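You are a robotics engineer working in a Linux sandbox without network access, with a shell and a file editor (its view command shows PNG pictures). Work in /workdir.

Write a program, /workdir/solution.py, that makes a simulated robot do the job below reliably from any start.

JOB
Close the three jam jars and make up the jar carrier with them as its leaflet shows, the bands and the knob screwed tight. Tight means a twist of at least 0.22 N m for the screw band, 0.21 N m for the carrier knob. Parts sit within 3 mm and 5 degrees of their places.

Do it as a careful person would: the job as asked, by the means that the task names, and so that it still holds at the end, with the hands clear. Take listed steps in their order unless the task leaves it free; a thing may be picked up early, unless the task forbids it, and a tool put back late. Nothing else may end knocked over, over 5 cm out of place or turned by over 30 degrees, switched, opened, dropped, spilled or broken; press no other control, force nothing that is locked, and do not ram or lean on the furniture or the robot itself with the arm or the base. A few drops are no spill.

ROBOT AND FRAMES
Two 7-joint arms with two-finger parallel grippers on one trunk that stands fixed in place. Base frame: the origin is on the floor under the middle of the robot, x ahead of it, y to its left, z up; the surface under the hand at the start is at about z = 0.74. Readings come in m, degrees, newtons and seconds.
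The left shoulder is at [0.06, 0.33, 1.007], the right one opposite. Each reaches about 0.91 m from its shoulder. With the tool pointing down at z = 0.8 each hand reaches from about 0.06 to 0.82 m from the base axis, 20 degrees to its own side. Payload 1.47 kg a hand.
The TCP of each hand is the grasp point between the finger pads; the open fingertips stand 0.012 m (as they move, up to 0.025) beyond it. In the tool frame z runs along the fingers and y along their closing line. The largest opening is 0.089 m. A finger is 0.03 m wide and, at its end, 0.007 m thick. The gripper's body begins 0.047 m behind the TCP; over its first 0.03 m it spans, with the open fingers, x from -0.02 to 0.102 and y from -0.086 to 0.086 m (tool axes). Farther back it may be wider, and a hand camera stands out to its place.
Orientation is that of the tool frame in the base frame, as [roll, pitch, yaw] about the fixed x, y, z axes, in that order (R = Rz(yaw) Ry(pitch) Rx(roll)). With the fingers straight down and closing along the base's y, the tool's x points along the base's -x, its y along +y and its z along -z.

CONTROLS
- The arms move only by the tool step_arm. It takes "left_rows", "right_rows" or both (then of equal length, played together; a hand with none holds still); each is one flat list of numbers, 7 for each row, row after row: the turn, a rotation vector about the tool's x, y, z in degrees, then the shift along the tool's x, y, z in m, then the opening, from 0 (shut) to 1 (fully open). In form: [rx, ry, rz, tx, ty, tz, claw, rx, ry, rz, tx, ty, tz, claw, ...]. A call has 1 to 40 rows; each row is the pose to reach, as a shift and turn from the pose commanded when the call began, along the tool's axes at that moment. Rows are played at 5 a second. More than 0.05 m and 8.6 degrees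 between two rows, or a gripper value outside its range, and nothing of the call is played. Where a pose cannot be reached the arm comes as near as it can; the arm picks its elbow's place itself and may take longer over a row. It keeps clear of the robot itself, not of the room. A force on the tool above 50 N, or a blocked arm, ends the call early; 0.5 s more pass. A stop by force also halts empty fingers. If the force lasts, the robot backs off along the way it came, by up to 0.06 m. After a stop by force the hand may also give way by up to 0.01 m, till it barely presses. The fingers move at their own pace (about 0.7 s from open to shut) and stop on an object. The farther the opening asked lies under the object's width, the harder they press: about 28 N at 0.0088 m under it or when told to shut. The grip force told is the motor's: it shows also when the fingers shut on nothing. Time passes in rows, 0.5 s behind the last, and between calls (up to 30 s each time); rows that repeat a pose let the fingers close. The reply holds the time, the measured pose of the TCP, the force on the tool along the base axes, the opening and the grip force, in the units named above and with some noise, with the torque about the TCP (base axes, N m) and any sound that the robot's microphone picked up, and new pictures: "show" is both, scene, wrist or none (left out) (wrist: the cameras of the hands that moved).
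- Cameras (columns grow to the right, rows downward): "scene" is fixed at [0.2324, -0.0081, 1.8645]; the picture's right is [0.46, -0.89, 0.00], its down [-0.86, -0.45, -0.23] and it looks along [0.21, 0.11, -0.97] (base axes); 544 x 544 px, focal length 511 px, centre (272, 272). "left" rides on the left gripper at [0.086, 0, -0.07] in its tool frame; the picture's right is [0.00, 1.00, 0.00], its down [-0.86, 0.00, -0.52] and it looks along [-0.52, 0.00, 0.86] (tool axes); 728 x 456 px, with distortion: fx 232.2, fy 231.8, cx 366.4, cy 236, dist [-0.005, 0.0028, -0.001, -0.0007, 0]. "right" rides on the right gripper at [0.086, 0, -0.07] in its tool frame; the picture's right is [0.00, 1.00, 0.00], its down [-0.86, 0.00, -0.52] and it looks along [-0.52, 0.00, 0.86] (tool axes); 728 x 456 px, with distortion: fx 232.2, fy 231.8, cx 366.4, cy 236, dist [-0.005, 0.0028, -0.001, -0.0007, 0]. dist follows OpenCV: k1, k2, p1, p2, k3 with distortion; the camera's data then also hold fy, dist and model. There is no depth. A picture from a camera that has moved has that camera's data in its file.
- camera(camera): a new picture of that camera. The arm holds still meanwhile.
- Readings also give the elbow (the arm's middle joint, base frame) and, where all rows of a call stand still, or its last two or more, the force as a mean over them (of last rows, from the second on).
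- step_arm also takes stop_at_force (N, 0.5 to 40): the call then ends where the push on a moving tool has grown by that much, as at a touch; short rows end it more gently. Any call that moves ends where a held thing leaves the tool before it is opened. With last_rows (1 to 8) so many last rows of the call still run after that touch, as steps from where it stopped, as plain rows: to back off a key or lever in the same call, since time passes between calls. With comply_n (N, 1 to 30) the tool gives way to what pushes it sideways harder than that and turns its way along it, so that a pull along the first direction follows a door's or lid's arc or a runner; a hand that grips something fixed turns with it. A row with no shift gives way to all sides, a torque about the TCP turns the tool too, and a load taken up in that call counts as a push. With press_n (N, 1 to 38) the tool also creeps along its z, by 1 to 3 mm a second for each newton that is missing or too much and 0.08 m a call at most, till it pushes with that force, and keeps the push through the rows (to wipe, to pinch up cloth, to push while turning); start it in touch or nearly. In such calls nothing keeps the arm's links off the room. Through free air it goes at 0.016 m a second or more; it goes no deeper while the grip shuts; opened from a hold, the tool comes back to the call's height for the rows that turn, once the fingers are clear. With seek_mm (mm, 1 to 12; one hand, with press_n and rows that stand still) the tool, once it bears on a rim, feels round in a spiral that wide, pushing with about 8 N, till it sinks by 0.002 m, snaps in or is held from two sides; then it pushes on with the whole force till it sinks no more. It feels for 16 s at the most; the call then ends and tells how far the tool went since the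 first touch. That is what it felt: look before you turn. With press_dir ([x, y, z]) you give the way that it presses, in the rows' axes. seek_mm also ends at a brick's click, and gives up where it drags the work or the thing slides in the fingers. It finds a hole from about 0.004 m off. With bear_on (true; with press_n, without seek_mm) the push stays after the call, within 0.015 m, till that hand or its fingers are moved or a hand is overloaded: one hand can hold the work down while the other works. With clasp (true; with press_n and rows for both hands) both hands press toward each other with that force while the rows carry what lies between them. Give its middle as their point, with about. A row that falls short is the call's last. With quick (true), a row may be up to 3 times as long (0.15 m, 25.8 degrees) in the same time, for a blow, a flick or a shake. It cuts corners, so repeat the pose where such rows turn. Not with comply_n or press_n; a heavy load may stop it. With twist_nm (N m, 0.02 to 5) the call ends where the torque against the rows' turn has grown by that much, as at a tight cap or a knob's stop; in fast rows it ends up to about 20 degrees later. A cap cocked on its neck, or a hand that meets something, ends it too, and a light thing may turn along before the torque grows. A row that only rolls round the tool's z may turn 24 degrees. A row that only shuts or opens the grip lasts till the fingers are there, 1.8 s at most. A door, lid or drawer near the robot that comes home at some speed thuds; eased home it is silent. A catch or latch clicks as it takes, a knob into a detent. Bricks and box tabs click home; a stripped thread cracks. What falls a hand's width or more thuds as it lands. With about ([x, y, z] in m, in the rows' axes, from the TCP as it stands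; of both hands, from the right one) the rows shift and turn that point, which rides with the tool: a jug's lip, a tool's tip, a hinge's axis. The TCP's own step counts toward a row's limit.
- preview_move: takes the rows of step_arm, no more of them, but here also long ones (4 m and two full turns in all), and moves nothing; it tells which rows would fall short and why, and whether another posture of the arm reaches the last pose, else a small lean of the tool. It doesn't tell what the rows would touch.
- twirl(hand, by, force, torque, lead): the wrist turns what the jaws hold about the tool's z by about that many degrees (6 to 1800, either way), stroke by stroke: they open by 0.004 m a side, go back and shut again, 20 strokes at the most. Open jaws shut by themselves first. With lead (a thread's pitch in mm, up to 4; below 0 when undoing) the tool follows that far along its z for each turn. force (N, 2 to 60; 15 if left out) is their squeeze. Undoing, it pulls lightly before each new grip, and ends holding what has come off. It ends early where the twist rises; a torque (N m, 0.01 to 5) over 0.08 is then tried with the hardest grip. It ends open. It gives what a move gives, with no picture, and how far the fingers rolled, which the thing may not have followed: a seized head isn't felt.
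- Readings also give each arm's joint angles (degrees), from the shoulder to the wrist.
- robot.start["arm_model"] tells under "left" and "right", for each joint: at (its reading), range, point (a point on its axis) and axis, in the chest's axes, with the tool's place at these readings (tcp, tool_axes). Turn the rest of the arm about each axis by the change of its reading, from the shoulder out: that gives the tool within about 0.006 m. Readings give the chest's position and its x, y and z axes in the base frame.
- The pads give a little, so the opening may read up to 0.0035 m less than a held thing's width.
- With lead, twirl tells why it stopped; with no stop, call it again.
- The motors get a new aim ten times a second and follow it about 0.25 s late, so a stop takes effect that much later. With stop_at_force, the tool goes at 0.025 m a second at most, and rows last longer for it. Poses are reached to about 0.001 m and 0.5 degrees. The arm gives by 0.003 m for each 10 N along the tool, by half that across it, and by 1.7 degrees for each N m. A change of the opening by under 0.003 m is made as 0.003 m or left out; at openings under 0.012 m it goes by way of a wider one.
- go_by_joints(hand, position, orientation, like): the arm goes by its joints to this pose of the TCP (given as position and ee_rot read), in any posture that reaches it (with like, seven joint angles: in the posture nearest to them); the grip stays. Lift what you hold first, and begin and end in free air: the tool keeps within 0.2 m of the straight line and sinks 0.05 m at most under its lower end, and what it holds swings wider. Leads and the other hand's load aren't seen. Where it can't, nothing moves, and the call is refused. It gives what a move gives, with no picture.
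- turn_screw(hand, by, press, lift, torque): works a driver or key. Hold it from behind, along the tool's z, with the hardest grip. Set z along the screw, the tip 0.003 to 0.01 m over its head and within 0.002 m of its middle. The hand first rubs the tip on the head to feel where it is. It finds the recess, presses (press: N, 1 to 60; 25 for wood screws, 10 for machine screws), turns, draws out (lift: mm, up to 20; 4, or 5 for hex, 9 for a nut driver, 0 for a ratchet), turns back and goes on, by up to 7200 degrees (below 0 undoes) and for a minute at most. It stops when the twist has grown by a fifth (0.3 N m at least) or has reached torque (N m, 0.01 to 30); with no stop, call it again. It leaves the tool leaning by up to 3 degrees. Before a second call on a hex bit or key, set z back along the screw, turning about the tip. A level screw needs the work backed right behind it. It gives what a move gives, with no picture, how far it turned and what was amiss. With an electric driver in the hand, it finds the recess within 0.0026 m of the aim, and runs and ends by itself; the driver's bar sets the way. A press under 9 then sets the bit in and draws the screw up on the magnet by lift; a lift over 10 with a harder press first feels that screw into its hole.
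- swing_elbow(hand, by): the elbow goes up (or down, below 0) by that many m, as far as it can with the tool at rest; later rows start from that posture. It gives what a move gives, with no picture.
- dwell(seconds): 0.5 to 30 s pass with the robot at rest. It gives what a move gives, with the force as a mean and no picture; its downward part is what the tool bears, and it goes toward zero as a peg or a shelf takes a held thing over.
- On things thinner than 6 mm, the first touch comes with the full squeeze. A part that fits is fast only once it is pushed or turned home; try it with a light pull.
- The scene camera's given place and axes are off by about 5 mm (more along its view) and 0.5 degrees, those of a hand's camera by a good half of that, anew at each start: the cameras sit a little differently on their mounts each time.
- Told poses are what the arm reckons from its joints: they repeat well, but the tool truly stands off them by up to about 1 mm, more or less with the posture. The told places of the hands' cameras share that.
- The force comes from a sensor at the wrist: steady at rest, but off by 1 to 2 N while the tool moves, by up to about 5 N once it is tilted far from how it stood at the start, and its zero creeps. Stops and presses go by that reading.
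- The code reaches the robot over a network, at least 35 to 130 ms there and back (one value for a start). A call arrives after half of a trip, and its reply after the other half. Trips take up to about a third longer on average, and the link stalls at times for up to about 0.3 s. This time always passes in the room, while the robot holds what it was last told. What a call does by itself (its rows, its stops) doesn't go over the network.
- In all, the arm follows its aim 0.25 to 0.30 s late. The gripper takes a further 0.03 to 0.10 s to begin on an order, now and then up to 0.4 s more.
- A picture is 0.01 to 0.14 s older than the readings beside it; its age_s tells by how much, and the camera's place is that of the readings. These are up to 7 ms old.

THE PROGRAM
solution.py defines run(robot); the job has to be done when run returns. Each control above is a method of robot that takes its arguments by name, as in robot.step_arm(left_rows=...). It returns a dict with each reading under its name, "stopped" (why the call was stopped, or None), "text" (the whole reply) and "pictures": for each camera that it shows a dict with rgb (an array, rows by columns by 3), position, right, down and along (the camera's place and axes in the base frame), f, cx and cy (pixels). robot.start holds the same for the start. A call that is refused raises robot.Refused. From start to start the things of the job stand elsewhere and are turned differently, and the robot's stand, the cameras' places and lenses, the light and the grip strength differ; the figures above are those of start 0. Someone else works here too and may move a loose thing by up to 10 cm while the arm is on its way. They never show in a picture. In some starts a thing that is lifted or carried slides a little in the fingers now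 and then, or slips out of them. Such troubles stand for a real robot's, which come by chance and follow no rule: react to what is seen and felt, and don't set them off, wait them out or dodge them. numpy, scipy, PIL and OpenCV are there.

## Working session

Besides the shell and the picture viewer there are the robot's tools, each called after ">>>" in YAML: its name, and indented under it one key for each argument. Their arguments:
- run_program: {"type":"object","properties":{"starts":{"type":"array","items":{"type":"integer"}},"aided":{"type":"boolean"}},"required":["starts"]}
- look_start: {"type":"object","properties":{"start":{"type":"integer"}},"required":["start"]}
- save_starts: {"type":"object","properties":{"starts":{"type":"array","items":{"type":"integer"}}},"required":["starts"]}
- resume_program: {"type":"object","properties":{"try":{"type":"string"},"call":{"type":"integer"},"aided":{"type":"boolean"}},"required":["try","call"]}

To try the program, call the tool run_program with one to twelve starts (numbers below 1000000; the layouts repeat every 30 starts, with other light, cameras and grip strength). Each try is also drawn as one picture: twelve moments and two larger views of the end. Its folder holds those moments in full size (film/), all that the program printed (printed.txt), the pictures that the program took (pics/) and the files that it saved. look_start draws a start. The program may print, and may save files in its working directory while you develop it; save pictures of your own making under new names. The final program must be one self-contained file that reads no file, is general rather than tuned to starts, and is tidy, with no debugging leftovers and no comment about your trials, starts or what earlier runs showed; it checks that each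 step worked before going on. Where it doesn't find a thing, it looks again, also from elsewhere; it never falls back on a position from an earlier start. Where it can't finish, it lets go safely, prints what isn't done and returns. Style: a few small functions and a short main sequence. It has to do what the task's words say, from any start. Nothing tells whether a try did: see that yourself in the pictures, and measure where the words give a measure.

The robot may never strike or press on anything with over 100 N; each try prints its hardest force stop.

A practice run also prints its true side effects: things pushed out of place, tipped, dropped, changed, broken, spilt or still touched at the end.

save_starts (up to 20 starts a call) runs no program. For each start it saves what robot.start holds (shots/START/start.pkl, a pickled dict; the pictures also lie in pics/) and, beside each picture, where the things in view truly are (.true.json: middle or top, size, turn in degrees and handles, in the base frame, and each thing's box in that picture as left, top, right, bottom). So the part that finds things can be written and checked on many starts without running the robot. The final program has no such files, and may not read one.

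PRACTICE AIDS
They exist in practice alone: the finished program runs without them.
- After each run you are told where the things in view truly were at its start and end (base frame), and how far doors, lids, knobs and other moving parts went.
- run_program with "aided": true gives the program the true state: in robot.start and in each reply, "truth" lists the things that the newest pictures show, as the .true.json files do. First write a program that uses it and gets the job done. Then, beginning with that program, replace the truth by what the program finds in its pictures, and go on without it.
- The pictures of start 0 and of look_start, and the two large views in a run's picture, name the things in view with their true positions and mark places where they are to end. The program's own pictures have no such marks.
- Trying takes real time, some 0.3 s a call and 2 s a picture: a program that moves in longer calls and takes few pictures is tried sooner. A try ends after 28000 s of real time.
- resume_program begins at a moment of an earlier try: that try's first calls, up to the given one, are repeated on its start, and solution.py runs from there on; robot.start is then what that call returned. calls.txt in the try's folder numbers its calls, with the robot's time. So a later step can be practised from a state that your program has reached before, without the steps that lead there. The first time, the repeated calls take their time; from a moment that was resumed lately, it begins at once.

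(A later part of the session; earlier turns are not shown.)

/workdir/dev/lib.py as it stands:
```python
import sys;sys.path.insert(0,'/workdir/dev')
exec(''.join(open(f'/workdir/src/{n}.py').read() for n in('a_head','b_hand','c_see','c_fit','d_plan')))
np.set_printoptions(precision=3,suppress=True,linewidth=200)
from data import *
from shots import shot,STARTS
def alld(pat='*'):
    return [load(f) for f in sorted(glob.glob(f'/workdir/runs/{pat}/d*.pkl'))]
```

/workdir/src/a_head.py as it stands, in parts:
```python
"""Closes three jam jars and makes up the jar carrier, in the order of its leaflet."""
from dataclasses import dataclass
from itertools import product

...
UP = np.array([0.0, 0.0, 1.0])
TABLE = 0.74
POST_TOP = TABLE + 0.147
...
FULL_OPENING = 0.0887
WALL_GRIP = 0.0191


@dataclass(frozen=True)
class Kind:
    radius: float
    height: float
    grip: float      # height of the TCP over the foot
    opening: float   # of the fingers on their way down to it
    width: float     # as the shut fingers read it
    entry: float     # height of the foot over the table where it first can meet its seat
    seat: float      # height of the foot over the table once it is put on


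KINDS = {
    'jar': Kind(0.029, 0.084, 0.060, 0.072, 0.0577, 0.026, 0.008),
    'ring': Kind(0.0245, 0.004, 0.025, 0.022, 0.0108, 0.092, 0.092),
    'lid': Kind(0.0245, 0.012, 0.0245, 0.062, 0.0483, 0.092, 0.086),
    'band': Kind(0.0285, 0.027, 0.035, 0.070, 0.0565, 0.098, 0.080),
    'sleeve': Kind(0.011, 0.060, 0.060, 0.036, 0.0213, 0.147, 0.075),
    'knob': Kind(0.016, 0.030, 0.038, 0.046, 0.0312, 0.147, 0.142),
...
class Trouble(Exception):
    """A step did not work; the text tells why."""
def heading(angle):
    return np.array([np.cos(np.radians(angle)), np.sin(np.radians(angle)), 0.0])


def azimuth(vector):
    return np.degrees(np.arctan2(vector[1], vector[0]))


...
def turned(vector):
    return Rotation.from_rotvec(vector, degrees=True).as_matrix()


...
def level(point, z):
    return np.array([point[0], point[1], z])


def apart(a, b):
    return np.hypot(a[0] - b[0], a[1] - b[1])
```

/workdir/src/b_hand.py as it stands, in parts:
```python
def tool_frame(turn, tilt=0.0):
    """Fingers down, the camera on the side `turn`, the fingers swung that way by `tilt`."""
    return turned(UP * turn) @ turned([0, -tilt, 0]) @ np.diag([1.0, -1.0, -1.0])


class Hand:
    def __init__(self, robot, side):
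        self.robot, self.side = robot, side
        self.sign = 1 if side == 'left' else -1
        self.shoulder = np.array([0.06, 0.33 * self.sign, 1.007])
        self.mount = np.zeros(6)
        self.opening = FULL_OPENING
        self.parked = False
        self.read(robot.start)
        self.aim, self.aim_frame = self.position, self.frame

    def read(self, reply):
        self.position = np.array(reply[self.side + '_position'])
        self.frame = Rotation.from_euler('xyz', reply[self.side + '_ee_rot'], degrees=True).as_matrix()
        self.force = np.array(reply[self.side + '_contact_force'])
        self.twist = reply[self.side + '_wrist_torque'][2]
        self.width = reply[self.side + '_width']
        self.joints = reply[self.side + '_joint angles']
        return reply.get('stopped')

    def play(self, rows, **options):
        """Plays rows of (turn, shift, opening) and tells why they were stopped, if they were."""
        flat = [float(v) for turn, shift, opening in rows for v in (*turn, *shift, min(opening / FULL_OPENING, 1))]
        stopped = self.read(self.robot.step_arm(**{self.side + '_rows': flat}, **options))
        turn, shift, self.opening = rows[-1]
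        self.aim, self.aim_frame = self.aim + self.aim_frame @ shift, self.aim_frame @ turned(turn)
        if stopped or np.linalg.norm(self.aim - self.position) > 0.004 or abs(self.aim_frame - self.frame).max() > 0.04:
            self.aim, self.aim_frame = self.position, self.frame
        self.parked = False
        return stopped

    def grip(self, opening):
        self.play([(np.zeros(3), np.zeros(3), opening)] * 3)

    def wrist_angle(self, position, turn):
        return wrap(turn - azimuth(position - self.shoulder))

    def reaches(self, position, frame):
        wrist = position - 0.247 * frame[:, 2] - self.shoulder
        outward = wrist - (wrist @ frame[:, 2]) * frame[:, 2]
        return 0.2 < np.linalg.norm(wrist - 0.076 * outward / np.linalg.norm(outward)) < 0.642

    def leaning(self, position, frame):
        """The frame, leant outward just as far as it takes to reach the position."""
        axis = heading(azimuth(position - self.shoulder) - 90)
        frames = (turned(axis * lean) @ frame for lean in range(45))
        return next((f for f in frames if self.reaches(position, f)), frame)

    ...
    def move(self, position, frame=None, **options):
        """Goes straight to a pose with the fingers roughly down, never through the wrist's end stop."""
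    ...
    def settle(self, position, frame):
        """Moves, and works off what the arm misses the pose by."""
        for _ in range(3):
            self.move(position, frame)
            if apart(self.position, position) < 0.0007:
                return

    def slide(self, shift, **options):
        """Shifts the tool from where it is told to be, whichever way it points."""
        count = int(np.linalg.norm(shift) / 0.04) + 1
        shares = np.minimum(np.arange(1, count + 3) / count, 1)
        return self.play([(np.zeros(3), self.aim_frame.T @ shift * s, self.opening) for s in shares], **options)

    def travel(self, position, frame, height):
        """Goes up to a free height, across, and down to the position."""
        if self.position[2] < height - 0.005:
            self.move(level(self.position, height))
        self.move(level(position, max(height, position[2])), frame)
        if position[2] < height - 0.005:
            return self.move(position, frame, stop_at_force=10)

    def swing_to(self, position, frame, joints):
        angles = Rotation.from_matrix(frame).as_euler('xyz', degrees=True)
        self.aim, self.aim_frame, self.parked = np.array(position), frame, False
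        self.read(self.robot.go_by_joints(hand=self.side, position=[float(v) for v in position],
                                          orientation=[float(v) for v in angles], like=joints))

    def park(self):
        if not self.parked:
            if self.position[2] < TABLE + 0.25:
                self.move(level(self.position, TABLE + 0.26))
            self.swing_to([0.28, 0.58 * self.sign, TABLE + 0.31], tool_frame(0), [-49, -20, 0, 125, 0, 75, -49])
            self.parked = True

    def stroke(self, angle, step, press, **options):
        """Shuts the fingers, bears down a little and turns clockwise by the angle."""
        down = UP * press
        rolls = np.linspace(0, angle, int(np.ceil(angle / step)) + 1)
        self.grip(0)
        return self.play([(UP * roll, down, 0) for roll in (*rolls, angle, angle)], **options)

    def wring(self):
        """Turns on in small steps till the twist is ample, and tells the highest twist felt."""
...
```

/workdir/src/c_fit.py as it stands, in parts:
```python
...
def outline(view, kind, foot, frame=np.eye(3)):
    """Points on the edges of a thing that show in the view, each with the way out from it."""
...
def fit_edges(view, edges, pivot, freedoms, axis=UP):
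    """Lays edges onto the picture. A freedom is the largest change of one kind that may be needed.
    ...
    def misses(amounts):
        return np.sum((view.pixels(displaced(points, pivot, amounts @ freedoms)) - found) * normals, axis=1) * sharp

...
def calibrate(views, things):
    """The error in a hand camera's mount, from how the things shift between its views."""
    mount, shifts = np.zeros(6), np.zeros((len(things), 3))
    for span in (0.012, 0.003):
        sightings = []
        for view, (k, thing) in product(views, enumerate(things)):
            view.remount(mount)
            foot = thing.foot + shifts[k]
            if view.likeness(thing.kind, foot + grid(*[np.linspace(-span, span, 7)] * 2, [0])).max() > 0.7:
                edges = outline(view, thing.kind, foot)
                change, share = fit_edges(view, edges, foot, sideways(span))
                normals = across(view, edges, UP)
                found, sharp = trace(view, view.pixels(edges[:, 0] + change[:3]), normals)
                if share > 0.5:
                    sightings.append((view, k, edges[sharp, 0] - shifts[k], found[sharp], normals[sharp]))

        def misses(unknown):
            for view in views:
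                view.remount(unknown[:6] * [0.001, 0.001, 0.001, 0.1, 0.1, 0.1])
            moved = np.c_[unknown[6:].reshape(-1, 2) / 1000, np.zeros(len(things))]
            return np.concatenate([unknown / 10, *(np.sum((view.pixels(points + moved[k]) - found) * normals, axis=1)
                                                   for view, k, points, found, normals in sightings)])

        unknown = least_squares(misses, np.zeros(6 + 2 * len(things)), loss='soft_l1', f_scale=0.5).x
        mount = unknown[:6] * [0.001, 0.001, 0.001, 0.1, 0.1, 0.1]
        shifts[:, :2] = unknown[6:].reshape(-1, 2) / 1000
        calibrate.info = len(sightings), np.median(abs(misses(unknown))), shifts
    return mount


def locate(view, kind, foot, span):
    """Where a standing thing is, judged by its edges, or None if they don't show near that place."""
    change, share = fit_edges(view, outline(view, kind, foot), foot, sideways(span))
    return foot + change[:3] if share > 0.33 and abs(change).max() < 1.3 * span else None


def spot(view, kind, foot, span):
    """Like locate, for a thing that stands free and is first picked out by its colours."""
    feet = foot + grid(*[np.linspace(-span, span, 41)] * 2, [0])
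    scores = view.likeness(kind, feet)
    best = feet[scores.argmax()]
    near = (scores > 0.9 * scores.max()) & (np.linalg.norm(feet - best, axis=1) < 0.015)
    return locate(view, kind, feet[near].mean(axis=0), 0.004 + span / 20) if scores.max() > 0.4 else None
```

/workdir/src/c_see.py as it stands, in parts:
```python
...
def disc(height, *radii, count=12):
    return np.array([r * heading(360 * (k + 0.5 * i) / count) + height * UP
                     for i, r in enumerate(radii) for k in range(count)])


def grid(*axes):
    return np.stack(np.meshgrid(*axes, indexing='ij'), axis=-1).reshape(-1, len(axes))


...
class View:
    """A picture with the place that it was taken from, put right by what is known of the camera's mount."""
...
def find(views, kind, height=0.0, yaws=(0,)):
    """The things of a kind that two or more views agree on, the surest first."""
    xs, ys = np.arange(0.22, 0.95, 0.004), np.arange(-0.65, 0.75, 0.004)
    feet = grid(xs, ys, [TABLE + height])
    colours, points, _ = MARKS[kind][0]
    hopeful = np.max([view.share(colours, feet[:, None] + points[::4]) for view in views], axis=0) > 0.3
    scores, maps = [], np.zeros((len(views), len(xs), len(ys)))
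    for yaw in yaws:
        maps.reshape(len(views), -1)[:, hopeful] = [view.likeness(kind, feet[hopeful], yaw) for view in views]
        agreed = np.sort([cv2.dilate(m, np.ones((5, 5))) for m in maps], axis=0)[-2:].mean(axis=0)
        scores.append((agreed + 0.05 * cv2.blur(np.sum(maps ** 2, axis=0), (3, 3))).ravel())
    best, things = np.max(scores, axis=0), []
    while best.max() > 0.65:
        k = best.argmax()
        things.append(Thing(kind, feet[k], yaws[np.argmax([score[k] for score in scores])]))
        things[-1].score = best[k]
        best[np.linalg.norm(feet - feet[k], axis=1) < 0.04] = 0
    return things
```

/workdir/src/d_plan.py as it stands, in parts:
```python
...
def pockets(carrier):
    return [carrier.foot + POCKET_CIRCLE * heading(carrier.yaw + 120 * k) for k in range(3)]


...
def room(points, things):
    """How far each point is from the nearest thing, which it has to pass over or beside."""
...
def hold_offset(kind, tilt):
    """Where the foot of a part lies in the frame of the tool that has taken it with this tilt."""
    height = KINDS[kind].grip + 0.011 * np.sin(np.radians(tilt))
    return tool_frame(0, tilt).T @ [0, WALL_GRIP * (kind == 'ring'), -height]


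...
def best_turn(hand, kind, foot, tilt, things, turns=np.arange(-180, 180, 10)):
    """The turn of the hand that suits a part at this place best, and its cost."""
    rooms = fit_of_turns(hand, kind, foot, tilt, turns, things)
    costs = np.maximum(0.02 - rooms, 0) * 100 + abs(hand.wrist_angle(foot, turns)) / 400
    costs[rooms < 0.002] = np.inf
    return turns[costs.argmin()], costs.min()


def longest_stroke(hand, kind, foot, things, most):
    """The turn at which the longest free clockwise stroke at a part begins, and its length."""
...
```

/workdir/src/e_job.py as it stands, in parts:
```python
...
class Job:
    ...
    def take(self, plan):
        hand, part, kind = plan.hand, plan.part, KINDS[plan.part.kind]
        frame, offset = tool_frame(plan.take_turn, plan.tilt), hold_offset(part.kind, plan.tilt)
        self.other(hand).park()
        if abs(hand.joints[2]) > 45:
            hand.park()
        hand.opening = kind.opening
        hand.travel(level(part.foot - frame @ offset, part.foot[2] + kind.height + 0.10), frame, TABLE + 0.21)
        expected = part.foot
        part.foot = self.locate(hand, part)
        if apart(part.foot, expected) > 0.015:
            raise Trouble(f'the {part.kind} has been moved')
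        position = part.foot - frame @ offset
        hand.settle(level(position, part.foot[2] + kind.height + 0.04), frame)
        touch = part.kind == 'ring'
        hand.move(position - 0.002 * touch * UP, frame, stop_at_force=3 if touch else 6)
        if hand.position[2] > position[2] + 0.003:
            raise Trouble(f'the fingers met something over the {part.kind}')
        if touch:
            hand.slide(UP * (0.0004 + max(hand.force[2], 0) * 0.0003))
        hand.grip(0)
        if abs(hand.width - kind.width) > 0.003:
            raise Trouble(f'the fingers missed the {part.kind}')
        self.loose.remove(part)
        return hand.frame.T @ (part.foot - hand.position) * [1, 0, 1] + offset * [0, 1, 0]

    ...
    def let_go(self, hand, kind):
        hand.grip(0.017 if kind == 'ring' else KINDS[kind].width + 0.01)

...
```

```bash
cd /workdir; python - <<'E'
s=open('src/b_hand.py').read()
s=s.replace('''class Hand:
    def __init__(self, robot, side):''','''@dataclass
class Hold:
    """How a thing lies in the fingers."""
    part: Thing
    length: float      # from its top to its foot
    lie: np.ndarray    # its top along the tool's x, y and z, and the tilt of the tool that keeps it upright
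    bias: np.ndarray   # what the picture adds to that

    def frame(self):
        return tool_frame(0, self.lie[3]).T

    def foot(self):
        return self.lie[:3] - self.length * self.frame()[:, 2]


class Hand:
    def __init__(self, robot, side):''')
s=s.replace('''        self.parked = False
        self.read(robot.start)''','''        self.parked = False
        self.hold = None
        self.read(robot.start)''')
s=s.replace('''        return reply.get('stopped')
''','''        return reply.get('stopped')

    def check_hold(self):
        if self.hold and self.width < 0.005:
            kind, self.hold = self.hold.part.kind, None
            raise Trouble(f'the {kind} slipped out of the fingers')

    def look(self):
        return View(self.robot.camera(camera=self.side)['pictures'][self.side], self.mount)

    def see_hold(self, view, span):
        """The lie of the held thing as the view shows it, and the share of its edges that bear this out."""
        hold, (x, y, z) = self.hold, self.frame.T
        frame, top = self.frame @ hold.frame(), self.position + self.frame @ hold.lie[:3]
        edges = outline(view, hold.part.kind, top - KINDS[hold.part.kind].height * frame[:, 2], frame)
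        freedoms = [[*x * span, 0, 0, 0], [*y * 0.0015, 0, 0, 0], [*z * span, 0, 0, 0], [0, 0, 0, *y * span * 1500]]
        change, share = fit_edges(view, edges, top, freedoms, frame[:, 2])
        return hold.lie + [*change[:3] @ self.frame, -change[3:] @ y] - hold.bias, share

    def review_hold(self, view):
        """Takes note if the held thing has slid in the fingers."""
        lie, share = max((self.see_hold(view, span) for span in (0.002, 0.012)), key=lambda seen: seen[1])
        if share < 0.3:
            raise Trouble(f'the {self.hold.part.kind} lies askew in the fingers')
        if np.any(abs(lie - self.hold.lie) > [0.0012, 0.0012, 0.0015, 2]):
            self.hold.lie = lie
''')
s=s.replace('''        self.parked = False
        return stopped

    def grip''','''        self.parked = False
        self.check_hold()
        return stopped

    def grip''')
s=s.replace('''    def wrist_angle(''','''    def let_go(self, kind):
        self.hold = None
        self.grip(0.017 if kind == 'ring' else KINDS[kind].width + 0.01)

    def wrist_angle(''')
open('src/b_hand.py','w').write(s)

s=open('src/c_fit.py').read()
s=s.replace("        calibrate.info = len(sightings), np.median(abs(misses(unknown))), shifts\n","")
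open('src/c_fit.py','w').write(s)
s=open('src/c_see.py').read()
s=s.replace("        things[-1].score = best[k]\n","")
open('src/c_see.py','w').write(s)
E
cat > src/e_bench.py <<'E'


class Bench:
    """What is known of the things on the table, and the looks that keep it up to date."""

    def __init__(self, robot):
        self.robot = robot
        self.hands = [Hand(robot, 'left'), Hand(robot, 'right')]
        self.views = []
        self.carrier = None
        self.fixtures = []
        self.loose = []
        self.stacks = [[], [], [], []]

    def things(self, without=()):
        every = [self.carrier, *self.fixtures, *self.loose, *sum(self.stacks, [])]
        return [t for t in every if t not in without]

    def other(self, hand):
        return self.hands[hand is self.hands[0]]

    def seat(self, kind, place):
        return level([*pockets(self.carrier), self.carrier.foot][place], TABLE + KINDS[kind].seat)

    def wanted(self, kind):
        return KINDS[kind].count - sum(t.kind == kind for t in sum(self.stacks, []))

    def survey(self):
        """Finds all things, from further viewpoints too as long as one is missing."""
        self.views = []
        for viewpoints in (((0.38, 0.45), (0.64, 0.36), (0.5, 0.06)), ((0.5, 0.3), (0.34, 0.15), (0.68, 0.1))):
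            for hand in self.hands:
                self.other(hand).park()
                hand.opening = FULL_OPENING
                for x, y in viewpoints:
                    hand.travel(np.array([x, y * hand.sign, TABLE + 0.34]), tool_frame(0, 20), TABLE + 0.25)
                    self.views.append(hand.look())
            hand.park()
            self.views.append(View(self.robot.camera(camera='scene')['pictures']['scene']))
            carriers = find(self.views, 'carrier')
            if carriers and self.take_stock(carriers[0]):
                return
        if not carriers:
            raise Trouble('the carrier is nowhere to be seen')

    def take_stock(self, carrier):
        """Notes the things that the survey shows, and tells whether all are there."""
        if self.carrier is None:
            self.carrier = carrier
            self.fixtures = find(self.views, 'leaflet', yaws=range(-21, 22, 3))[:1]
        elif apart(carrier.foot, self.carrier.foot) > 0.008:
            self.shift_carrier(carrier.foot, self.carrier.yaw)
        boards = find(self.views, 'board', yaws=range(0, 180, 4))[:1]
        self.fixtures = [t for t in self.fixtures if t.kind == 'leaflet'] + boards
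        self.loose = [t for t in find(self.views, 'ring', BOARD_TOP) if boards and room(t.foot[None], boards) < 0.001]
        for kind in KINDS:
            others = [self.carrier, *self.fixtures, *self.loose]
            found = [t for t in find(self.views, kind) if room(t.foot[None], others) > 0.004]
            self.loose += found[:max(self.wanted(kind) - sum(t.kind == kind for t in self.loose), 0)]
        return len(self.loose) >= sum(map(self.wanted, KINDS))

    def calibrate(self):
        """Each hand looks at the carrier and the parts round it from four sides, to learn how its camera sits."""
        for hand in self.hands:
            self.other(hand).park()
            out, views = azimuth(self.carrier.foot - hand.shoulder), []
            back = np.clip(apart(self.carrier.foot, hand.shoulder) - 0.6, 0, 0.09)
            for turn, height in ((-135, 0.2), (-45, 0.27), (45, 0.2), (135, 0.27)):
                position = level(self.carrier.foot - back * heading(out), TABLE + height)
                hand.travel(position, tool_frame(out + turn), TABLE + 0.2)
                views.append(hand.look())
            hand.mount = calibrate(views, [self.carrier, *(t for t in self.loose if t.kind in ('jar', 'ring', 'band'))])
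        self.see_carrier(hand, hand.look(), 60)

    def shift_carrier(self, foot, yaw):
        for thing in sum(self.stacks, []):
            thing.foot = foot + turned(UP * (yaw - self.carrier.yaw)) @ (thing.foot - self.carrier.foot)
        self.carrier.foot, self.carrier.yaw = foot, yaw

    def see_carrier(self, hand, view, swing=4):
        """Measures the carrier's place and turn, from higher up if need be."""
        foot = locate(view, 'carrier', self.carrier.foot, 0.01)
        for rise in (0, 0.05, 0.05):
            if foot is None:
                if rise:
                    hand.move(hand.position + rise * UP)
                    view = hand.look()
                foot, swing = spot(view, 'carrier', self.carrier.foot, 0.13), 60
        if foot is None:
            raise Trouble('the carrier is no longer where it stood')
        self.shift_carrier(foot, self.carrier.yaw)
        edges = [outline(view, stack[-1].kind, stack[-1].foot) if stack else outline(view, 'pocket', pocket)
                 for stack, pocket in zip(self.stacks, pockets(self.carrier))]
        change, _ = fit_edges(view, np.concatenate(edges), foot, [[0, 0, 0, 0, 0, swing]])
        self.shift_carrier(foot, self.carrier.yaw + change[5])

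    def see_seat(self, view, kind, place):
        """Where the foot of a part has to go: on the jar or lid that stands there, else on the carrier itself."""
        seat, stack = self.seat(kind, place), self.stacks[place]
        if kind not in ('ring', 'lid', 'band'):
            return seat
        mark, below = {'ring': ('jar', stack[0]), 'lid': ('mouth', stack[0]), 'band': ('lid', stack[-1])}[kind]
        foot = locate(view, mark, level(seat, below.foot[2]), 0.004)
        if foot is None:
            raise Trouble(f'the seat of the {kind} does not show')
        return level(foot, seat[2])

    def free_spot(self, hands):
        """The bare place on the table with the most room round it that these hands reach."""
        spots = grid(np.arange(0.3, 0.75, 0.01), np.arange(-0.45, 0.45, 0.01), [TABLE])
        spots = spots[[all(0.3 < apart(s, h.shoulder) < 0.68 for h in hands) for s in spots]]
        bare = np.max([view.share('table', spots[:, None] + disc(0, 0.02, 0.045)) for view in self.views], axis=0)
        rooms = np.minimum(room(spots, self.things()), 0.09) - abs(spots[:, 0] - 0.5) / 50
        return spots[(rooms + (bare > 0.97)).argmax()]
E
cat > src/f_job.py <<'E'


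@dataclass
class Plan:
    cost: float
    hand: Hand
    part: Thing
    tilt: float
    turn: float


class Job(Bench):
    """The steps of the work."""

    def plan(self, kind, goal, below, upright):
        """The best hand, part and way to hold it for bringing a part to the goal, if there is one."""
        plans = []
        for hand, tilt in product(self.hands, [0] if upright else [0, 10, 20, 30, 40]):
            _, put_cost = best_turn(hand, kind, goal, tilt, self.things(below))
            for part in (t for t in self.loose if t.kind == kind and put_cost < np.inf):
                turn, take_cost = self.take_turn(hand, part, tilt)
                cost = put_cost + take_cost + tilt / 20 + apart(part.foot, hand.shoulder) + apart(goal, hand.shoulder)
                plans.append(Plan(cost, hand, part, tilt, turn))
        return min((p for p in plans if p.cost < np.inf), key=lambda p: p.cost, default=None)

    def take_turn(self, hand, part, tilt):
        boards = [t for t in self.fixtures if t.kind == 'board']
        if part.kind == 'ring' and part.foot[2] > TABLE + BOARD_TOP / 2:
            turns = boards[0].yaw + np.array([-90, 90])
            return best_turn(hand, 'ring', part.foot, tilt, self.things([part, *boards]), turns)
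        return best_turn(hand, part.kind, part.foot, tilt, self.things([part]))

    def take(self, plan):
        hand, part, kind = plan.hand, plan.part, KINDS[plan.part.kind]
        frame, offset = tool_frame(plan.turn, plan.tilt), hold_offset(part.kind, plan.tilt)
        self.other(hand).park()
        if abs(hand.joints[2]) > 45:
            hand.park()
        hand.opening = kind.opening
        hand.travel(level(part.foot - frame @ offset, part.foot[2] + kind.height + 0.10), frame, TABLE + 0.21)
        foot = spot(hand.look(), part.kind, part.foot, 0.02)
        if foot is None:
            raise Trouble(f'the {part.kind} is no longer where it stood')
        part.foot, position = foot, foot - frame @ offset
        hand.settle(level(position, foot[2] + kind.height + 0.04), frame)
        touch = part.kind == 'ring'
        hand.move(position - 0.002 * touch * UP, frame, stop_at_force=3 if touch else 6)
        if hand.position[2] > position[2] + 0.003:
            raise Trouble(f'the fingers met something over the {part.kind}')
        self.grasp(hand, part, plan.tilt)
        self.loose.remove(part)

    def grasp(self, hand, part, tilt):
        """Shuts the fingers on a standing part, and makes sure by their gap and by sight that they have it."""
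        kind = KINDS[part.kind]
        hand.grip(0)
        if abs(hand.width - kind.width) < 0.003:
            x, _, z = hand.frame.T @ (part.foot + kind.height * UP - hand.position)
            lie = np.array([x, hold_offset(part.kind, tilt)[1], z, tilt])
            hand.hold = Hold(part, kind.height, lie, np.zeros(4))
            seen, share = hand.see_hold(hand.look(), 0.002)
            hand.hold.bias = seen - lie
            if share > 0.3 and np.all(abs(seen - lie) < [0.004, 0.004, 0.004, 8]):
                return
        hand.hold = None
        hand.grip(kind.opening)
        raise Trouble(f'the fingers missed the {part.kind}')

    def bring(self, hand, kind, goal, below):
        """Carries the held thing to where the camera sees past it onto the goal; tells the hand's turn."""
        hold = hand.hold
        grip_foot = goal + (hold.length - KINDS[hold.part.kind].height) * UP
        turn, cost = best_turn(hand, hold.part.kind, grip_foot, hold.lie[3], self.things(below))
        if cost == np.inf:
            raise Trouble(f'this hand cannot bring the {kind} to its place')
        frame, height = tool_frame(turn, hold.lie[3]), POST_TOP + 0.02 + np.linalg.norm(hold.foot())
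        hand.travel(level(goal - frame @ hold.foot() - 0.035 * heading(turn), height), frame, height)
        return turn

    def lower(self, hand, goal, turn, entry):
        """Lowers the held thing upright till it bears on something; tells how far over the goal that is."""
        frame = tool_frame(turn, hand.hold.lie[3])
        position = goal - frame @ hand.hold.foot()
        hand.move(level(position, hand.position[2]), frame)
        hand.settle(position + (entry + 0.006) * UP, frame)
        hand.move(position - 0.005 * UP, frame, stop_at_force=2 if hand.hold.part.kind == 'ring' else 4)
        return hand.position[2] - position[2]

    def put_on(self, hand, kind, place):
        """Puts the held thing on its seat, feeling for the way in where it meets a rim."""
        for _ in range(3):
            expected = self.seat(kind, place)
            turn = self.bring(hand, kind, expected, self.stacks[place])
            view = hand.look()
            hand.review_hold(view)
            self.see_carrier(hand, view)
            if apart(self.seat(kind, place), expected) > 0.01:
                continue
            goal = self.see_seat(view, kind, place)
            short = self.lower(hand, goal, turn, KINDS[kind].entry - KINDS[kind].seat)
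            if short > 0.0025 and kind != 'ring':
                short += hand.seek()
            if short < 0.0025:
                return self.leave(hand, goal)
        raise Trouble(f'the {kind} does not go onto its seat')

    def set_down(self, hand, at):
        """Stands the held thing on the table."""
        turn = self.bring(hand, hand.hold.part.kind, at, [])
        with suppress(Trouble):
            hand.review_hold(hand.look())
        self.lower(hand, at, turn, 0.012)
        self.loose.append(self.leave(hand, at))

    def leave(self, hand, foot):
        """Lets go of the held thing, whose foot is at this place, and draws the hand up off it."""
        part, top = hand.hold.part, foot[2] + hand.hold.length
        part.foot = level(foot, top - KINDS[part.kind].height)
        hand.let_go(part.kind)
        hand.move(level(hand.position, top + 0.075))
        return part

    def check_seated(self, hand, part):
        foot = locate(hand.look(), part.kind, part.foot - RING_DROP * (part.kind == 'ring') * UP, 0.004)
        if foot is None or apart(foot, part.foot) > 0.003:
            raise Trouble(f'the {part.kind} does not sit in its place')
        part.foot = foot

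    def fit(self, kind, place):
        """Brings a part of this kind to its place, by way of the table if it has to change hands."""
        for _ in range(7):
            try:
                self.draw_carrier_near()
                plan = self.plan(kind, self.seat(kind, place), self.stacks[place], kind in ('ring', 'band', 'knob'))
                if plan:
                    self.take(plan)
                    part = self.put_on(plan.hand, kind, place)
                    self.check_seated(plan.hand, part)
                    self.stacks[place].append(part)
                    return plan.hand
                at = self.free_spot(self.hands)
                plan = self.plan(kind, at, [], kind == 'ring')
                if plan is None:
                    raise Trouble(f'no {kind} is within reach')
                self.take(plan)
                self.set_down(plan.hand, at)
            except Trouble as trouble:
                last = trouble
                print('Looking again:', trouble)
                self.empty_hands()
                self.survey()
        raise last

    def empty_hands(self):
        for hand in self.hands:
            if hand.hold:
                with suppress(Trouble):
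                    self.set_down(hand, self.free_spot([hand]))

    def draw_carrier_near(self):
        """Draws the carrier by its post till an upright hand reaches all its places."""
        def far(shift, margin):
            places = [*(level(p, TABLE + 0.14) for p in pockets(self.carrier)), level(self.carrier.foot, TABLE + 0.205)]
            return not all(any(h.reaches(p + shift + margin * heading(azimuth(p - h.shoulder)), tool_frame(0))
                               for h in self.hands) for p in places)

        if not far(0, 0):
            return
        others = [*self.fixtures, *self.loose]
        shifts = [length * heading(way) for length in np.arange(0.01, 0.17, 0.01) for way in range(90, 271, 10)]
        shifts = [s for s in shifts if not far(s, 0.012)
                  and room(self.carrier.foot + np.linspace(0.2, 1, 5)[:, None] * s, others).min() > 0.105]
        if not shifts:
            return
        hand = min(self.hands, key=lambda h: apart(self.carrier.foot, h.shoulder))
        self.other(hand).park()
        position = level(self.carrier.foot, POST_TOP - 0.012)
        frame = hand.leaning(position + 0.06 * UP, tool_frame(azimuth(position - hand.shoulder)))
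        hand.opening = 0.04
        hand.travel(position + 0.06 * UP, frame, TABLE + 0.21)
        self.see_carrier(hand, hand.look())
        if apart(self.carrier.foot, position) < 0.01:
            hand.move(level(self.carrier.foot, position[2]), frame, stop_at_force=6)
            hand.grip(0)
            hand.slide(shifts[0], stop_at_force=30)
            hand.grip(0.04)
            self.shift_carrier(level(hand.position, TABLE), self.carrier.yaw)
            hand.move(hand.position + 0.06 * UP)
            self.see_carrier(hand, hand.look(), 30)

    def close_jar(self, hand, place):
        """Runs the band down in the pocket, then lifts the jar out for the other hand to hold while it is tightened."""
        stack = self.stacks[place]
        band = stack[-1]
        position = level(band.foot, TABLE + 0.111)
        turn, length = longest_stroke(hand, 'band', position - KINDS['band'].grip * UP, self.things(stack), 120)
        hand.move(level(position, hand.position[2]), tool_frame(turn))
        hand.run_on(position, turn, length)
        turn -= length / 2
        hand.move(position + 0.06 * UP, tool_frame(turn))
        band.foot = self.see_height(hand, band, 0.007)
        if band.foot[2] > TABLE + KINDS['band'].seat - 0.001:
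            print('   HIGH BAND', band.foot)
        hand.settle(band.foot + 0.033 * UP, tool_frame(turn))
        self.grasp(hand, band, 0)
        hand.hold.length = CLOSED_JAR
        self.stacks[place] = []
        self.tighten_band(hand, self.other(hand))
        self.put_on(hand, 'jar', place)
        self.check_seated(hand, band)
        self.stacks[place] = stack

    def see_height(self, hand, part, travel):
        """Where a part is that has run down its thread by up to this much."""
        view, foot = hand.look(), part.foot - travel / 2 * UP
        change, _ = fit_edges(view, outline(view, part.kind, foot), foot, [*sideways(0.004), [0, 0, travel / 2, 0, 0, 0]])
        return foot + change[:3]

    def tighten_band(self, hand, holder):
        sideways = np.c_[-UP, [holder.sign, 0, 0], [0, -holder.sign, 0]]
        beside = np.array([0, 0.1 * holder.sign, 0])
        holder.grip(FULL_OPENING)
        holder.swing_to(STATION + 2 * beside - 0.03 * UP, turned([holder.sign * 0.5, 0, 0]) @ sideways, SIDEWAYS_JOINTS)
        hand.travel(STATION, tool_frame(0), TABLE + 0.27)
        hand.review_hold(hand.look())
        hold = hand.hold
        hand.move(STATION, tool_frame(0, hold.lie[3]))
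        top = hand.position + hand.frame @ hold.lie[:3]
        holder.slide(top - 0.063 * UP + beside - holder.position)
        holder.slide(top - 0.063 * UP - holder.position, stop_at_force=8)
        holder.grip(0)
        if abs(holder.width - KINDS['jar'].width) > 0.003:
            raise Trouble('the second hand missed the jar')
        hand.let_go('band')
        hand.tighten('band', top + 0.006 * UP, 0, 90, 6, 3)
        hand.move(top + 0.005 * UP, tool_frame(0))
        hand.grip(0)
        hand.hold = hold
        holder.grip(FULL_OPENING)
        holder.slide(2 * beside + 0.04 * UP)
        holder.park()

    def screw_knob(self, hand):
        knob = self.stacks[3][-1]
        position = level(knob.foot, TABLE + 0.176)
        turn, length = longest_stroke(hand, 'knob', position - KINDS['knob'].grip * UP, self.things(self.stacks[3]), 270)
        hand.move(level(position, hand.position[2]), tool_frame(turn))
        hand.tighten('knob', position, turn, length, 16, 8)
        hand.move(position + 0.05 * UP)
        knob.foot = self.see_height(hand, knob, 0.008)

    def make_up(self):
        self.survey()
        self.calibrate()
        for kind in ('jar', 'ring', 'lid', 'band'):
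            supply = np.mean([t.foot for t in self.loose if t.kind == kind] or [self.carrier.foot], axis=0)
            for place in sorted(range(3), key=lambda k: -apart(self.seat(kind, k), supply)):
                hand = self.fit(kind, place)
                if kind == 'band':
                    self.close_jar(hand, place)
        self.fit('sleeve', 3)
        self.screw_knob(self.fit('knob', 3))


def run(robot):
    job = Job(robot)
    try:
        job.make_up()
        print('The carrier is made up; the bands and the knob are tight.')
    except (Trouble, robot.Refused) as trouble:
        print('Not finished:', trouble)
        job.empty_hands()
    for hand in job.hands:
        hand.park()
E
git -C /workdir status >/dev/null 2>&1; rm src/e_job.py
python - <<'E'
s=open('/workdir/src/a_head.py').read()
s=s.replace("from dataclasses import dataclass\n","from contextlib import suppress\nfrom dataclasses import dataclass\n")
s=s.replace("WALL_GRIP = 0.0191\n","""WALL_GRIP = 0.0191
BOARD_TOP = 0.014
RING_DROP = 0.01
CLOSED_JAR = 0.093
STATION = np.array([0.5, 0.0, TABLE + 0.36])
SIDEWAYS_JOINTS = [-10, 15, 0, 126, 85, 96, 38]
""")
s=s.replace("class Kind:\n","class Kind:\n    count: int\n")
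for k in('jar','ring','lid','band'):s=s.replace(f"'{k}': Kind(",f"'{k}': Kind(3, ")
for k in('sleeve','knob'):s=s.replace(f"'{k}': Kind(",f"'{k}': Kind(1, ")
open('/workdir/src/a_head.py','w').write(s)
s=open('/workdir/src/b_hand.py').read()
s=s.rstrip('\n')+'''

    def run_on(self, position, turn, length):
        for _ in range(int(np.ceil(800 / length))):
            self.move(position, tool_frame(turn))
            self.stroke(length, 24, 0.0025)
            self.let_go('band')

    def tighten(self, kind, position, turn, length, strokes, step):
        for _ in range(strokes):
            self.move(position, tool_frame(turn))
            twist = self.wring() if self.stroke(length, step, 0.0015, twist_nm=0.15) else 0
            self.let_go(kind)
            if twist > 0.25:
                return
        raise Trouble(f'the {kind} does not get tight')

    def seek(self):
        """Feels round for the way down past a rim; tells the change in height."""
        before, down = self.position[2], [float(v) for v in self.aim_frame.T @ -UP]
        self.play([(np.zeros(3), np.zeros(3), 0)] * 10, press_n=8, seek_mm=4, press_dir=down)
        return self.position[2] - before
'''
open('/workdir/src/b_hand.py','w').write(s)
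E
cat > src/z_dev.py <<'E'


# ---------------- development only ----------------
import pickle,builtins,inspect,traceback
NAMES={'glass-top jar':'jar','sealing ring':'ring','glass disc lid':'lid','screw band':'band','wooden sleeve':'sleeve','carrier knob':'knob','jar carrier':'carrier','ribbed drying board':'board','jar carrier leaflet':'leaflet'}
DATA=[];LAST={'T':[]}
LOG=open('log.txt','w',buffering=1)
np.set_printoptions(precision=4,suppress=True,linewidth=200)
def log(*a): builtins.print(*a,file=LOG)
def print(*a): builtins.print(*a);log('   PRINT',*a)
def stack(n=3):
    f=inspect.currentframe().f_back.f_back;o=[]
    while f and len(o)<n:
        if f.f_code.co_name not in('play','w','run','look','<genexpr>'):o.append(f.f_code.co_name)
        f=f.f_back
    return '<'.join(o)
_read=Hand.read
def read(self,r):
    s=_read(self,r)
    ex=' | '.join(l for l in r['text'].split('\n') if not l.startswith(('left_','right_','chest','time_s')) and 'joints allow' not in l and not l.startswith('truth'))[:220] if r['time_s']>0 else ''
    q=r[self.side+'_joint angles']
    log(f"{r['time_s']:.1f}",self.side[0],stack(),self.position.round(4).tolist(),r[self.side+'_ee_rot'],'F',self.force.tolist(),'T',self.twist,'w',self.width,'q',round(q[2]),round(q[6]),ex)
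    return s
Hand.read=read
class Spy:
    def __init__(s,r): s.r=r;s.job=None
    def __getattr__(s,k): return getattr(s.r,k)
    def camera(s,camera):
        r=s.r.camera(camera=camera);pic=dict(r['pictures'][camera])
        T=[dict(kind=NAMES[t['name']],foot=np.array([*t['centre'][:2],t['foot_top_z'][0]]),centre=np.array(t['centre']),yaw=t['yaw'],tilt=t['tilt']) for t in r.get('truth',[]) if t['name'] in NAMES]
        pic['rgb']=cv2.imencode('.png',np.ascontiguousarray(pic['rgb']))[1]
        d=dict(pic=pic,truth=T,tag=stack(2),cam=camera);LAST['T']=T
        for h in LAST['job'].hands:
            if h.side==camera: d.update(position=h.position,frame=h.frame,width=h.width,mount=h.mount,hold=h.hold and dict(kind=h.hold.part.kind,lie=h.hold.lie,bias=h.hold.bias))
        pickle.dump(d,open('d%03d.pkl'%len(DATA),'wb'));log('   PIC',len(DATA),d['tag']);DATA.append(0)
        return r
def nearest(kind,p):
    c=[t for t in LAST['T'] if t['kind']==kind]
    return min(c,key=lambda t:np.linalg.norm(t['foot']-p)) if c else None
def wrap_(owner,name,after):
    f=owner[name] if isinstance(owner,dict) else getattr(owner,name)
    def w(*a,**k):
        r=f(*a,**k)
        try: after(r,*a,**k)
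        except Exception: log('DEVERR',traceback.format_exc())
        return r
    owner.__setitem__(name,w) if isinstance(owner,dict) else setattr(owner,name,w)
def a_fit(r,*a,**k): LAST['share']=r[1]
wrap_(globals(),'fit_edges',a_fit)
def a_loc(r,view,kind,foot,span):
    t=nearest({'mouth':'jar'}.get(kind,kind),foot)
    log('   LOC',kind,stack(3),r,'share %.2f'%LAST['share'],'moved',None if r is None else ((r-foot)[:2]*1000).round(1),'ERR',None if t is None or r is None else ((r-t['foot'])*1000).round(1),t and t['tilt'])
wrap_(globals(),'locate',a_loc)
def a_hold(r,hand,view,span):
    h=hand.hold;top=hand.position+hand.frame@h.lie[:3];t=nearest(h.part.kind,top);tr=None
    if t: tr=((hand.frame.T@(t['centre']-hand.position)+h.frame()[:,2]*KINDS[h.part.kind].height/2-h.lie[:3])*1000).round(1),t['tilt']
    log('   HOLD',h.part.kind,stack(2),span,((r[0]-h.lie)*[1000,1000,1000,1]).round(1),'share %.2f'%r[1],'TRUE',tr)
wrap_(Hand,'see_hold',a_hold)
wrap_(Job,'lower',lambda r,s,hand,*a:log('   SHORT',hand.hold.part.kind,round(r*1000,1)))
wrap_(Hand,'seek',lambda r,s:log('   SEEK',round(r*1000,1)))
wrap_(Hand,'wring',lambda r,s:log('   TWIST',r))
wrap_(Job,'plan',lambda r,s,kind,goal,*a:log('   PLAN',kind,goal,r and (r.hand.side,r.part.foot,r.tilt,r.turn)))
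wrap_(Job,'see_height',lambda r,s,hand,part,tr:log('   HEIGHT',part.kind,r,'share %.2f'%LAST['share'],(nearest(part.kind,r) or {}).get('foot')))
def a_car(r,s,*a):
    t=nearest('carrier',s.carrier.foot);log('   CARRIER',s.carrier.foot,round(s.carrier.yaw,1),'share %.2f'%LAST['share'],t and round((s.carrier.yaw-t['yaw']-30+60)%120-60,1))
wrap_(Bench,'see_carrier',a_car)
wrap_(Bench,'take_stock',lambda r,s,c:log('   STOCK',r,[(t.kind,t.foot.round(3).tolist(),t.yaw) for t in [s.carrier,*s.fixtures,*s.loose]]))
wrap_(globals(),'calibrate',lambda r,*a:log('   MOUNT',(r*[1000,1000,1000,1,1,1]).round(2)))
wrap_(Bench,'__init__',lambda r,s,robot:LAST.update(job=s))
_run=run
def run(robot):
    try: _run(Spy(robot))
    except Exception:
        log(traceback.format_exc());raise
E
cat > build.sh <<'E'
#!/bin/bash
cd /workdir/src; cat a_head.py c_see.py c_fit.py b_hand.py d_plan.py e_bench.py f_job.py > ../solution.py
[ "$1" = dev ] && cat z_dev.py >> ../solution.py
cd ..; python -c "import ast;ast.parse(open('solution.py').read())"; wc -l solution.py
E
chmod +x build.sh; ./build.sh dev; sed -i "s/^exec.*/exec(''.join(open(f'\/workdir\/src\/{n}.py').read() for n in('a_head','c_see','c_fit','b_hand','d_plan','e_bench','f_job')))/" dev/lib.py
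```

```text
1073 solution.py
```

>>> run_program:
  starts: [35]
  aided: true

```text
start 35: the program ran to its end; ended at 1107 s after 556 calls; force stops 0; side effects: none; picture: runs/019_start35/film.png
truly, at the start (base frame, m): jar carrier middle [0.505, 0.135, 0.813], turned -98.0 degrees; glass-top jar middle [0.725, 0.266, 0.782], turned 17.0 degrees; sealing ring middle [0.48, -0.038, 0.756], turned -90.0 degrees; glass disc lid middle [0.805, -0.117, 0.746], turned -179.0 degrees; glass-top jar middle [0.39, 0.461, 0.782], turned 73.0 degrees; sealing ring middle [0.48, -0.12, 0.756], turned -90.0 degrees; glass disc lid middle [0.566, -0.098, 0.746], turned -111.0 degrees; glass-top jar middle [0.69, 0.453, 0.782], turned -167.0 degrees; sealing ring middle [0.48, -0.202, 0.756], turned -90.0 degrees; glass disc lid middle [0.377, -0.07, 0.746], turned -93.0 degrees; wooden sleeve middle [0.398, -0.127, 0.77], turned -67.0 degrees; screw band middle [0.448, 0.347, 0.753], turned -24.0 degrees; screw band middle [0.587, 0.371, 0.753], turned -112.0 degrees; screw band middle [0.627, 0.585, 0.753], turned 15.0 degrees; carrier knob middle [0.371, -0.182, 0.755], turned -145.0 degrees; ribbed drying board middle [0.48, -0.12, 0.747], turned -90.0 degrees
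truly, at the end (base frame, m): jar carrier middle [0.505, 0.135, 0.813], turned -98.0 degrees; glass-top jar middle [0.542, 0.183, 0.79], turned 101.0 degrees; glass disc lid middle [0.529, 0.077, 0.832], turned 129.0 degrees; glass-top jar middle [0.528, 0.076, 0.79], turned -68.0 degrees; glass disc lid middle [0.445, 0.143, 0.832], turned -71.0 degrees; glass-top jar middle [0.445, 0.144, 0.79], turned -75.0 degrees; glass disc lid middle [0.541, 0.183, 0.832], turned -97.0 degrees; wooden sleeve middle [0.505, 0.135, 0.845], turned -56.0 degrees; screw band middle [0.528, 0.076, 0.827], turned 68.0 degrees; screw band middle [0.445, 0.144, 0.827], turned -168.0 degrees; screw band middle [0.542, 0.183, 0.827], turned -157.0 degrees; carrier knob middle [0.505, 0.135, 0.89], turned -135.0 degrees
Looking again: the fingers met something over the jar
The carrier is made up; the bands and the knob are tight.
```

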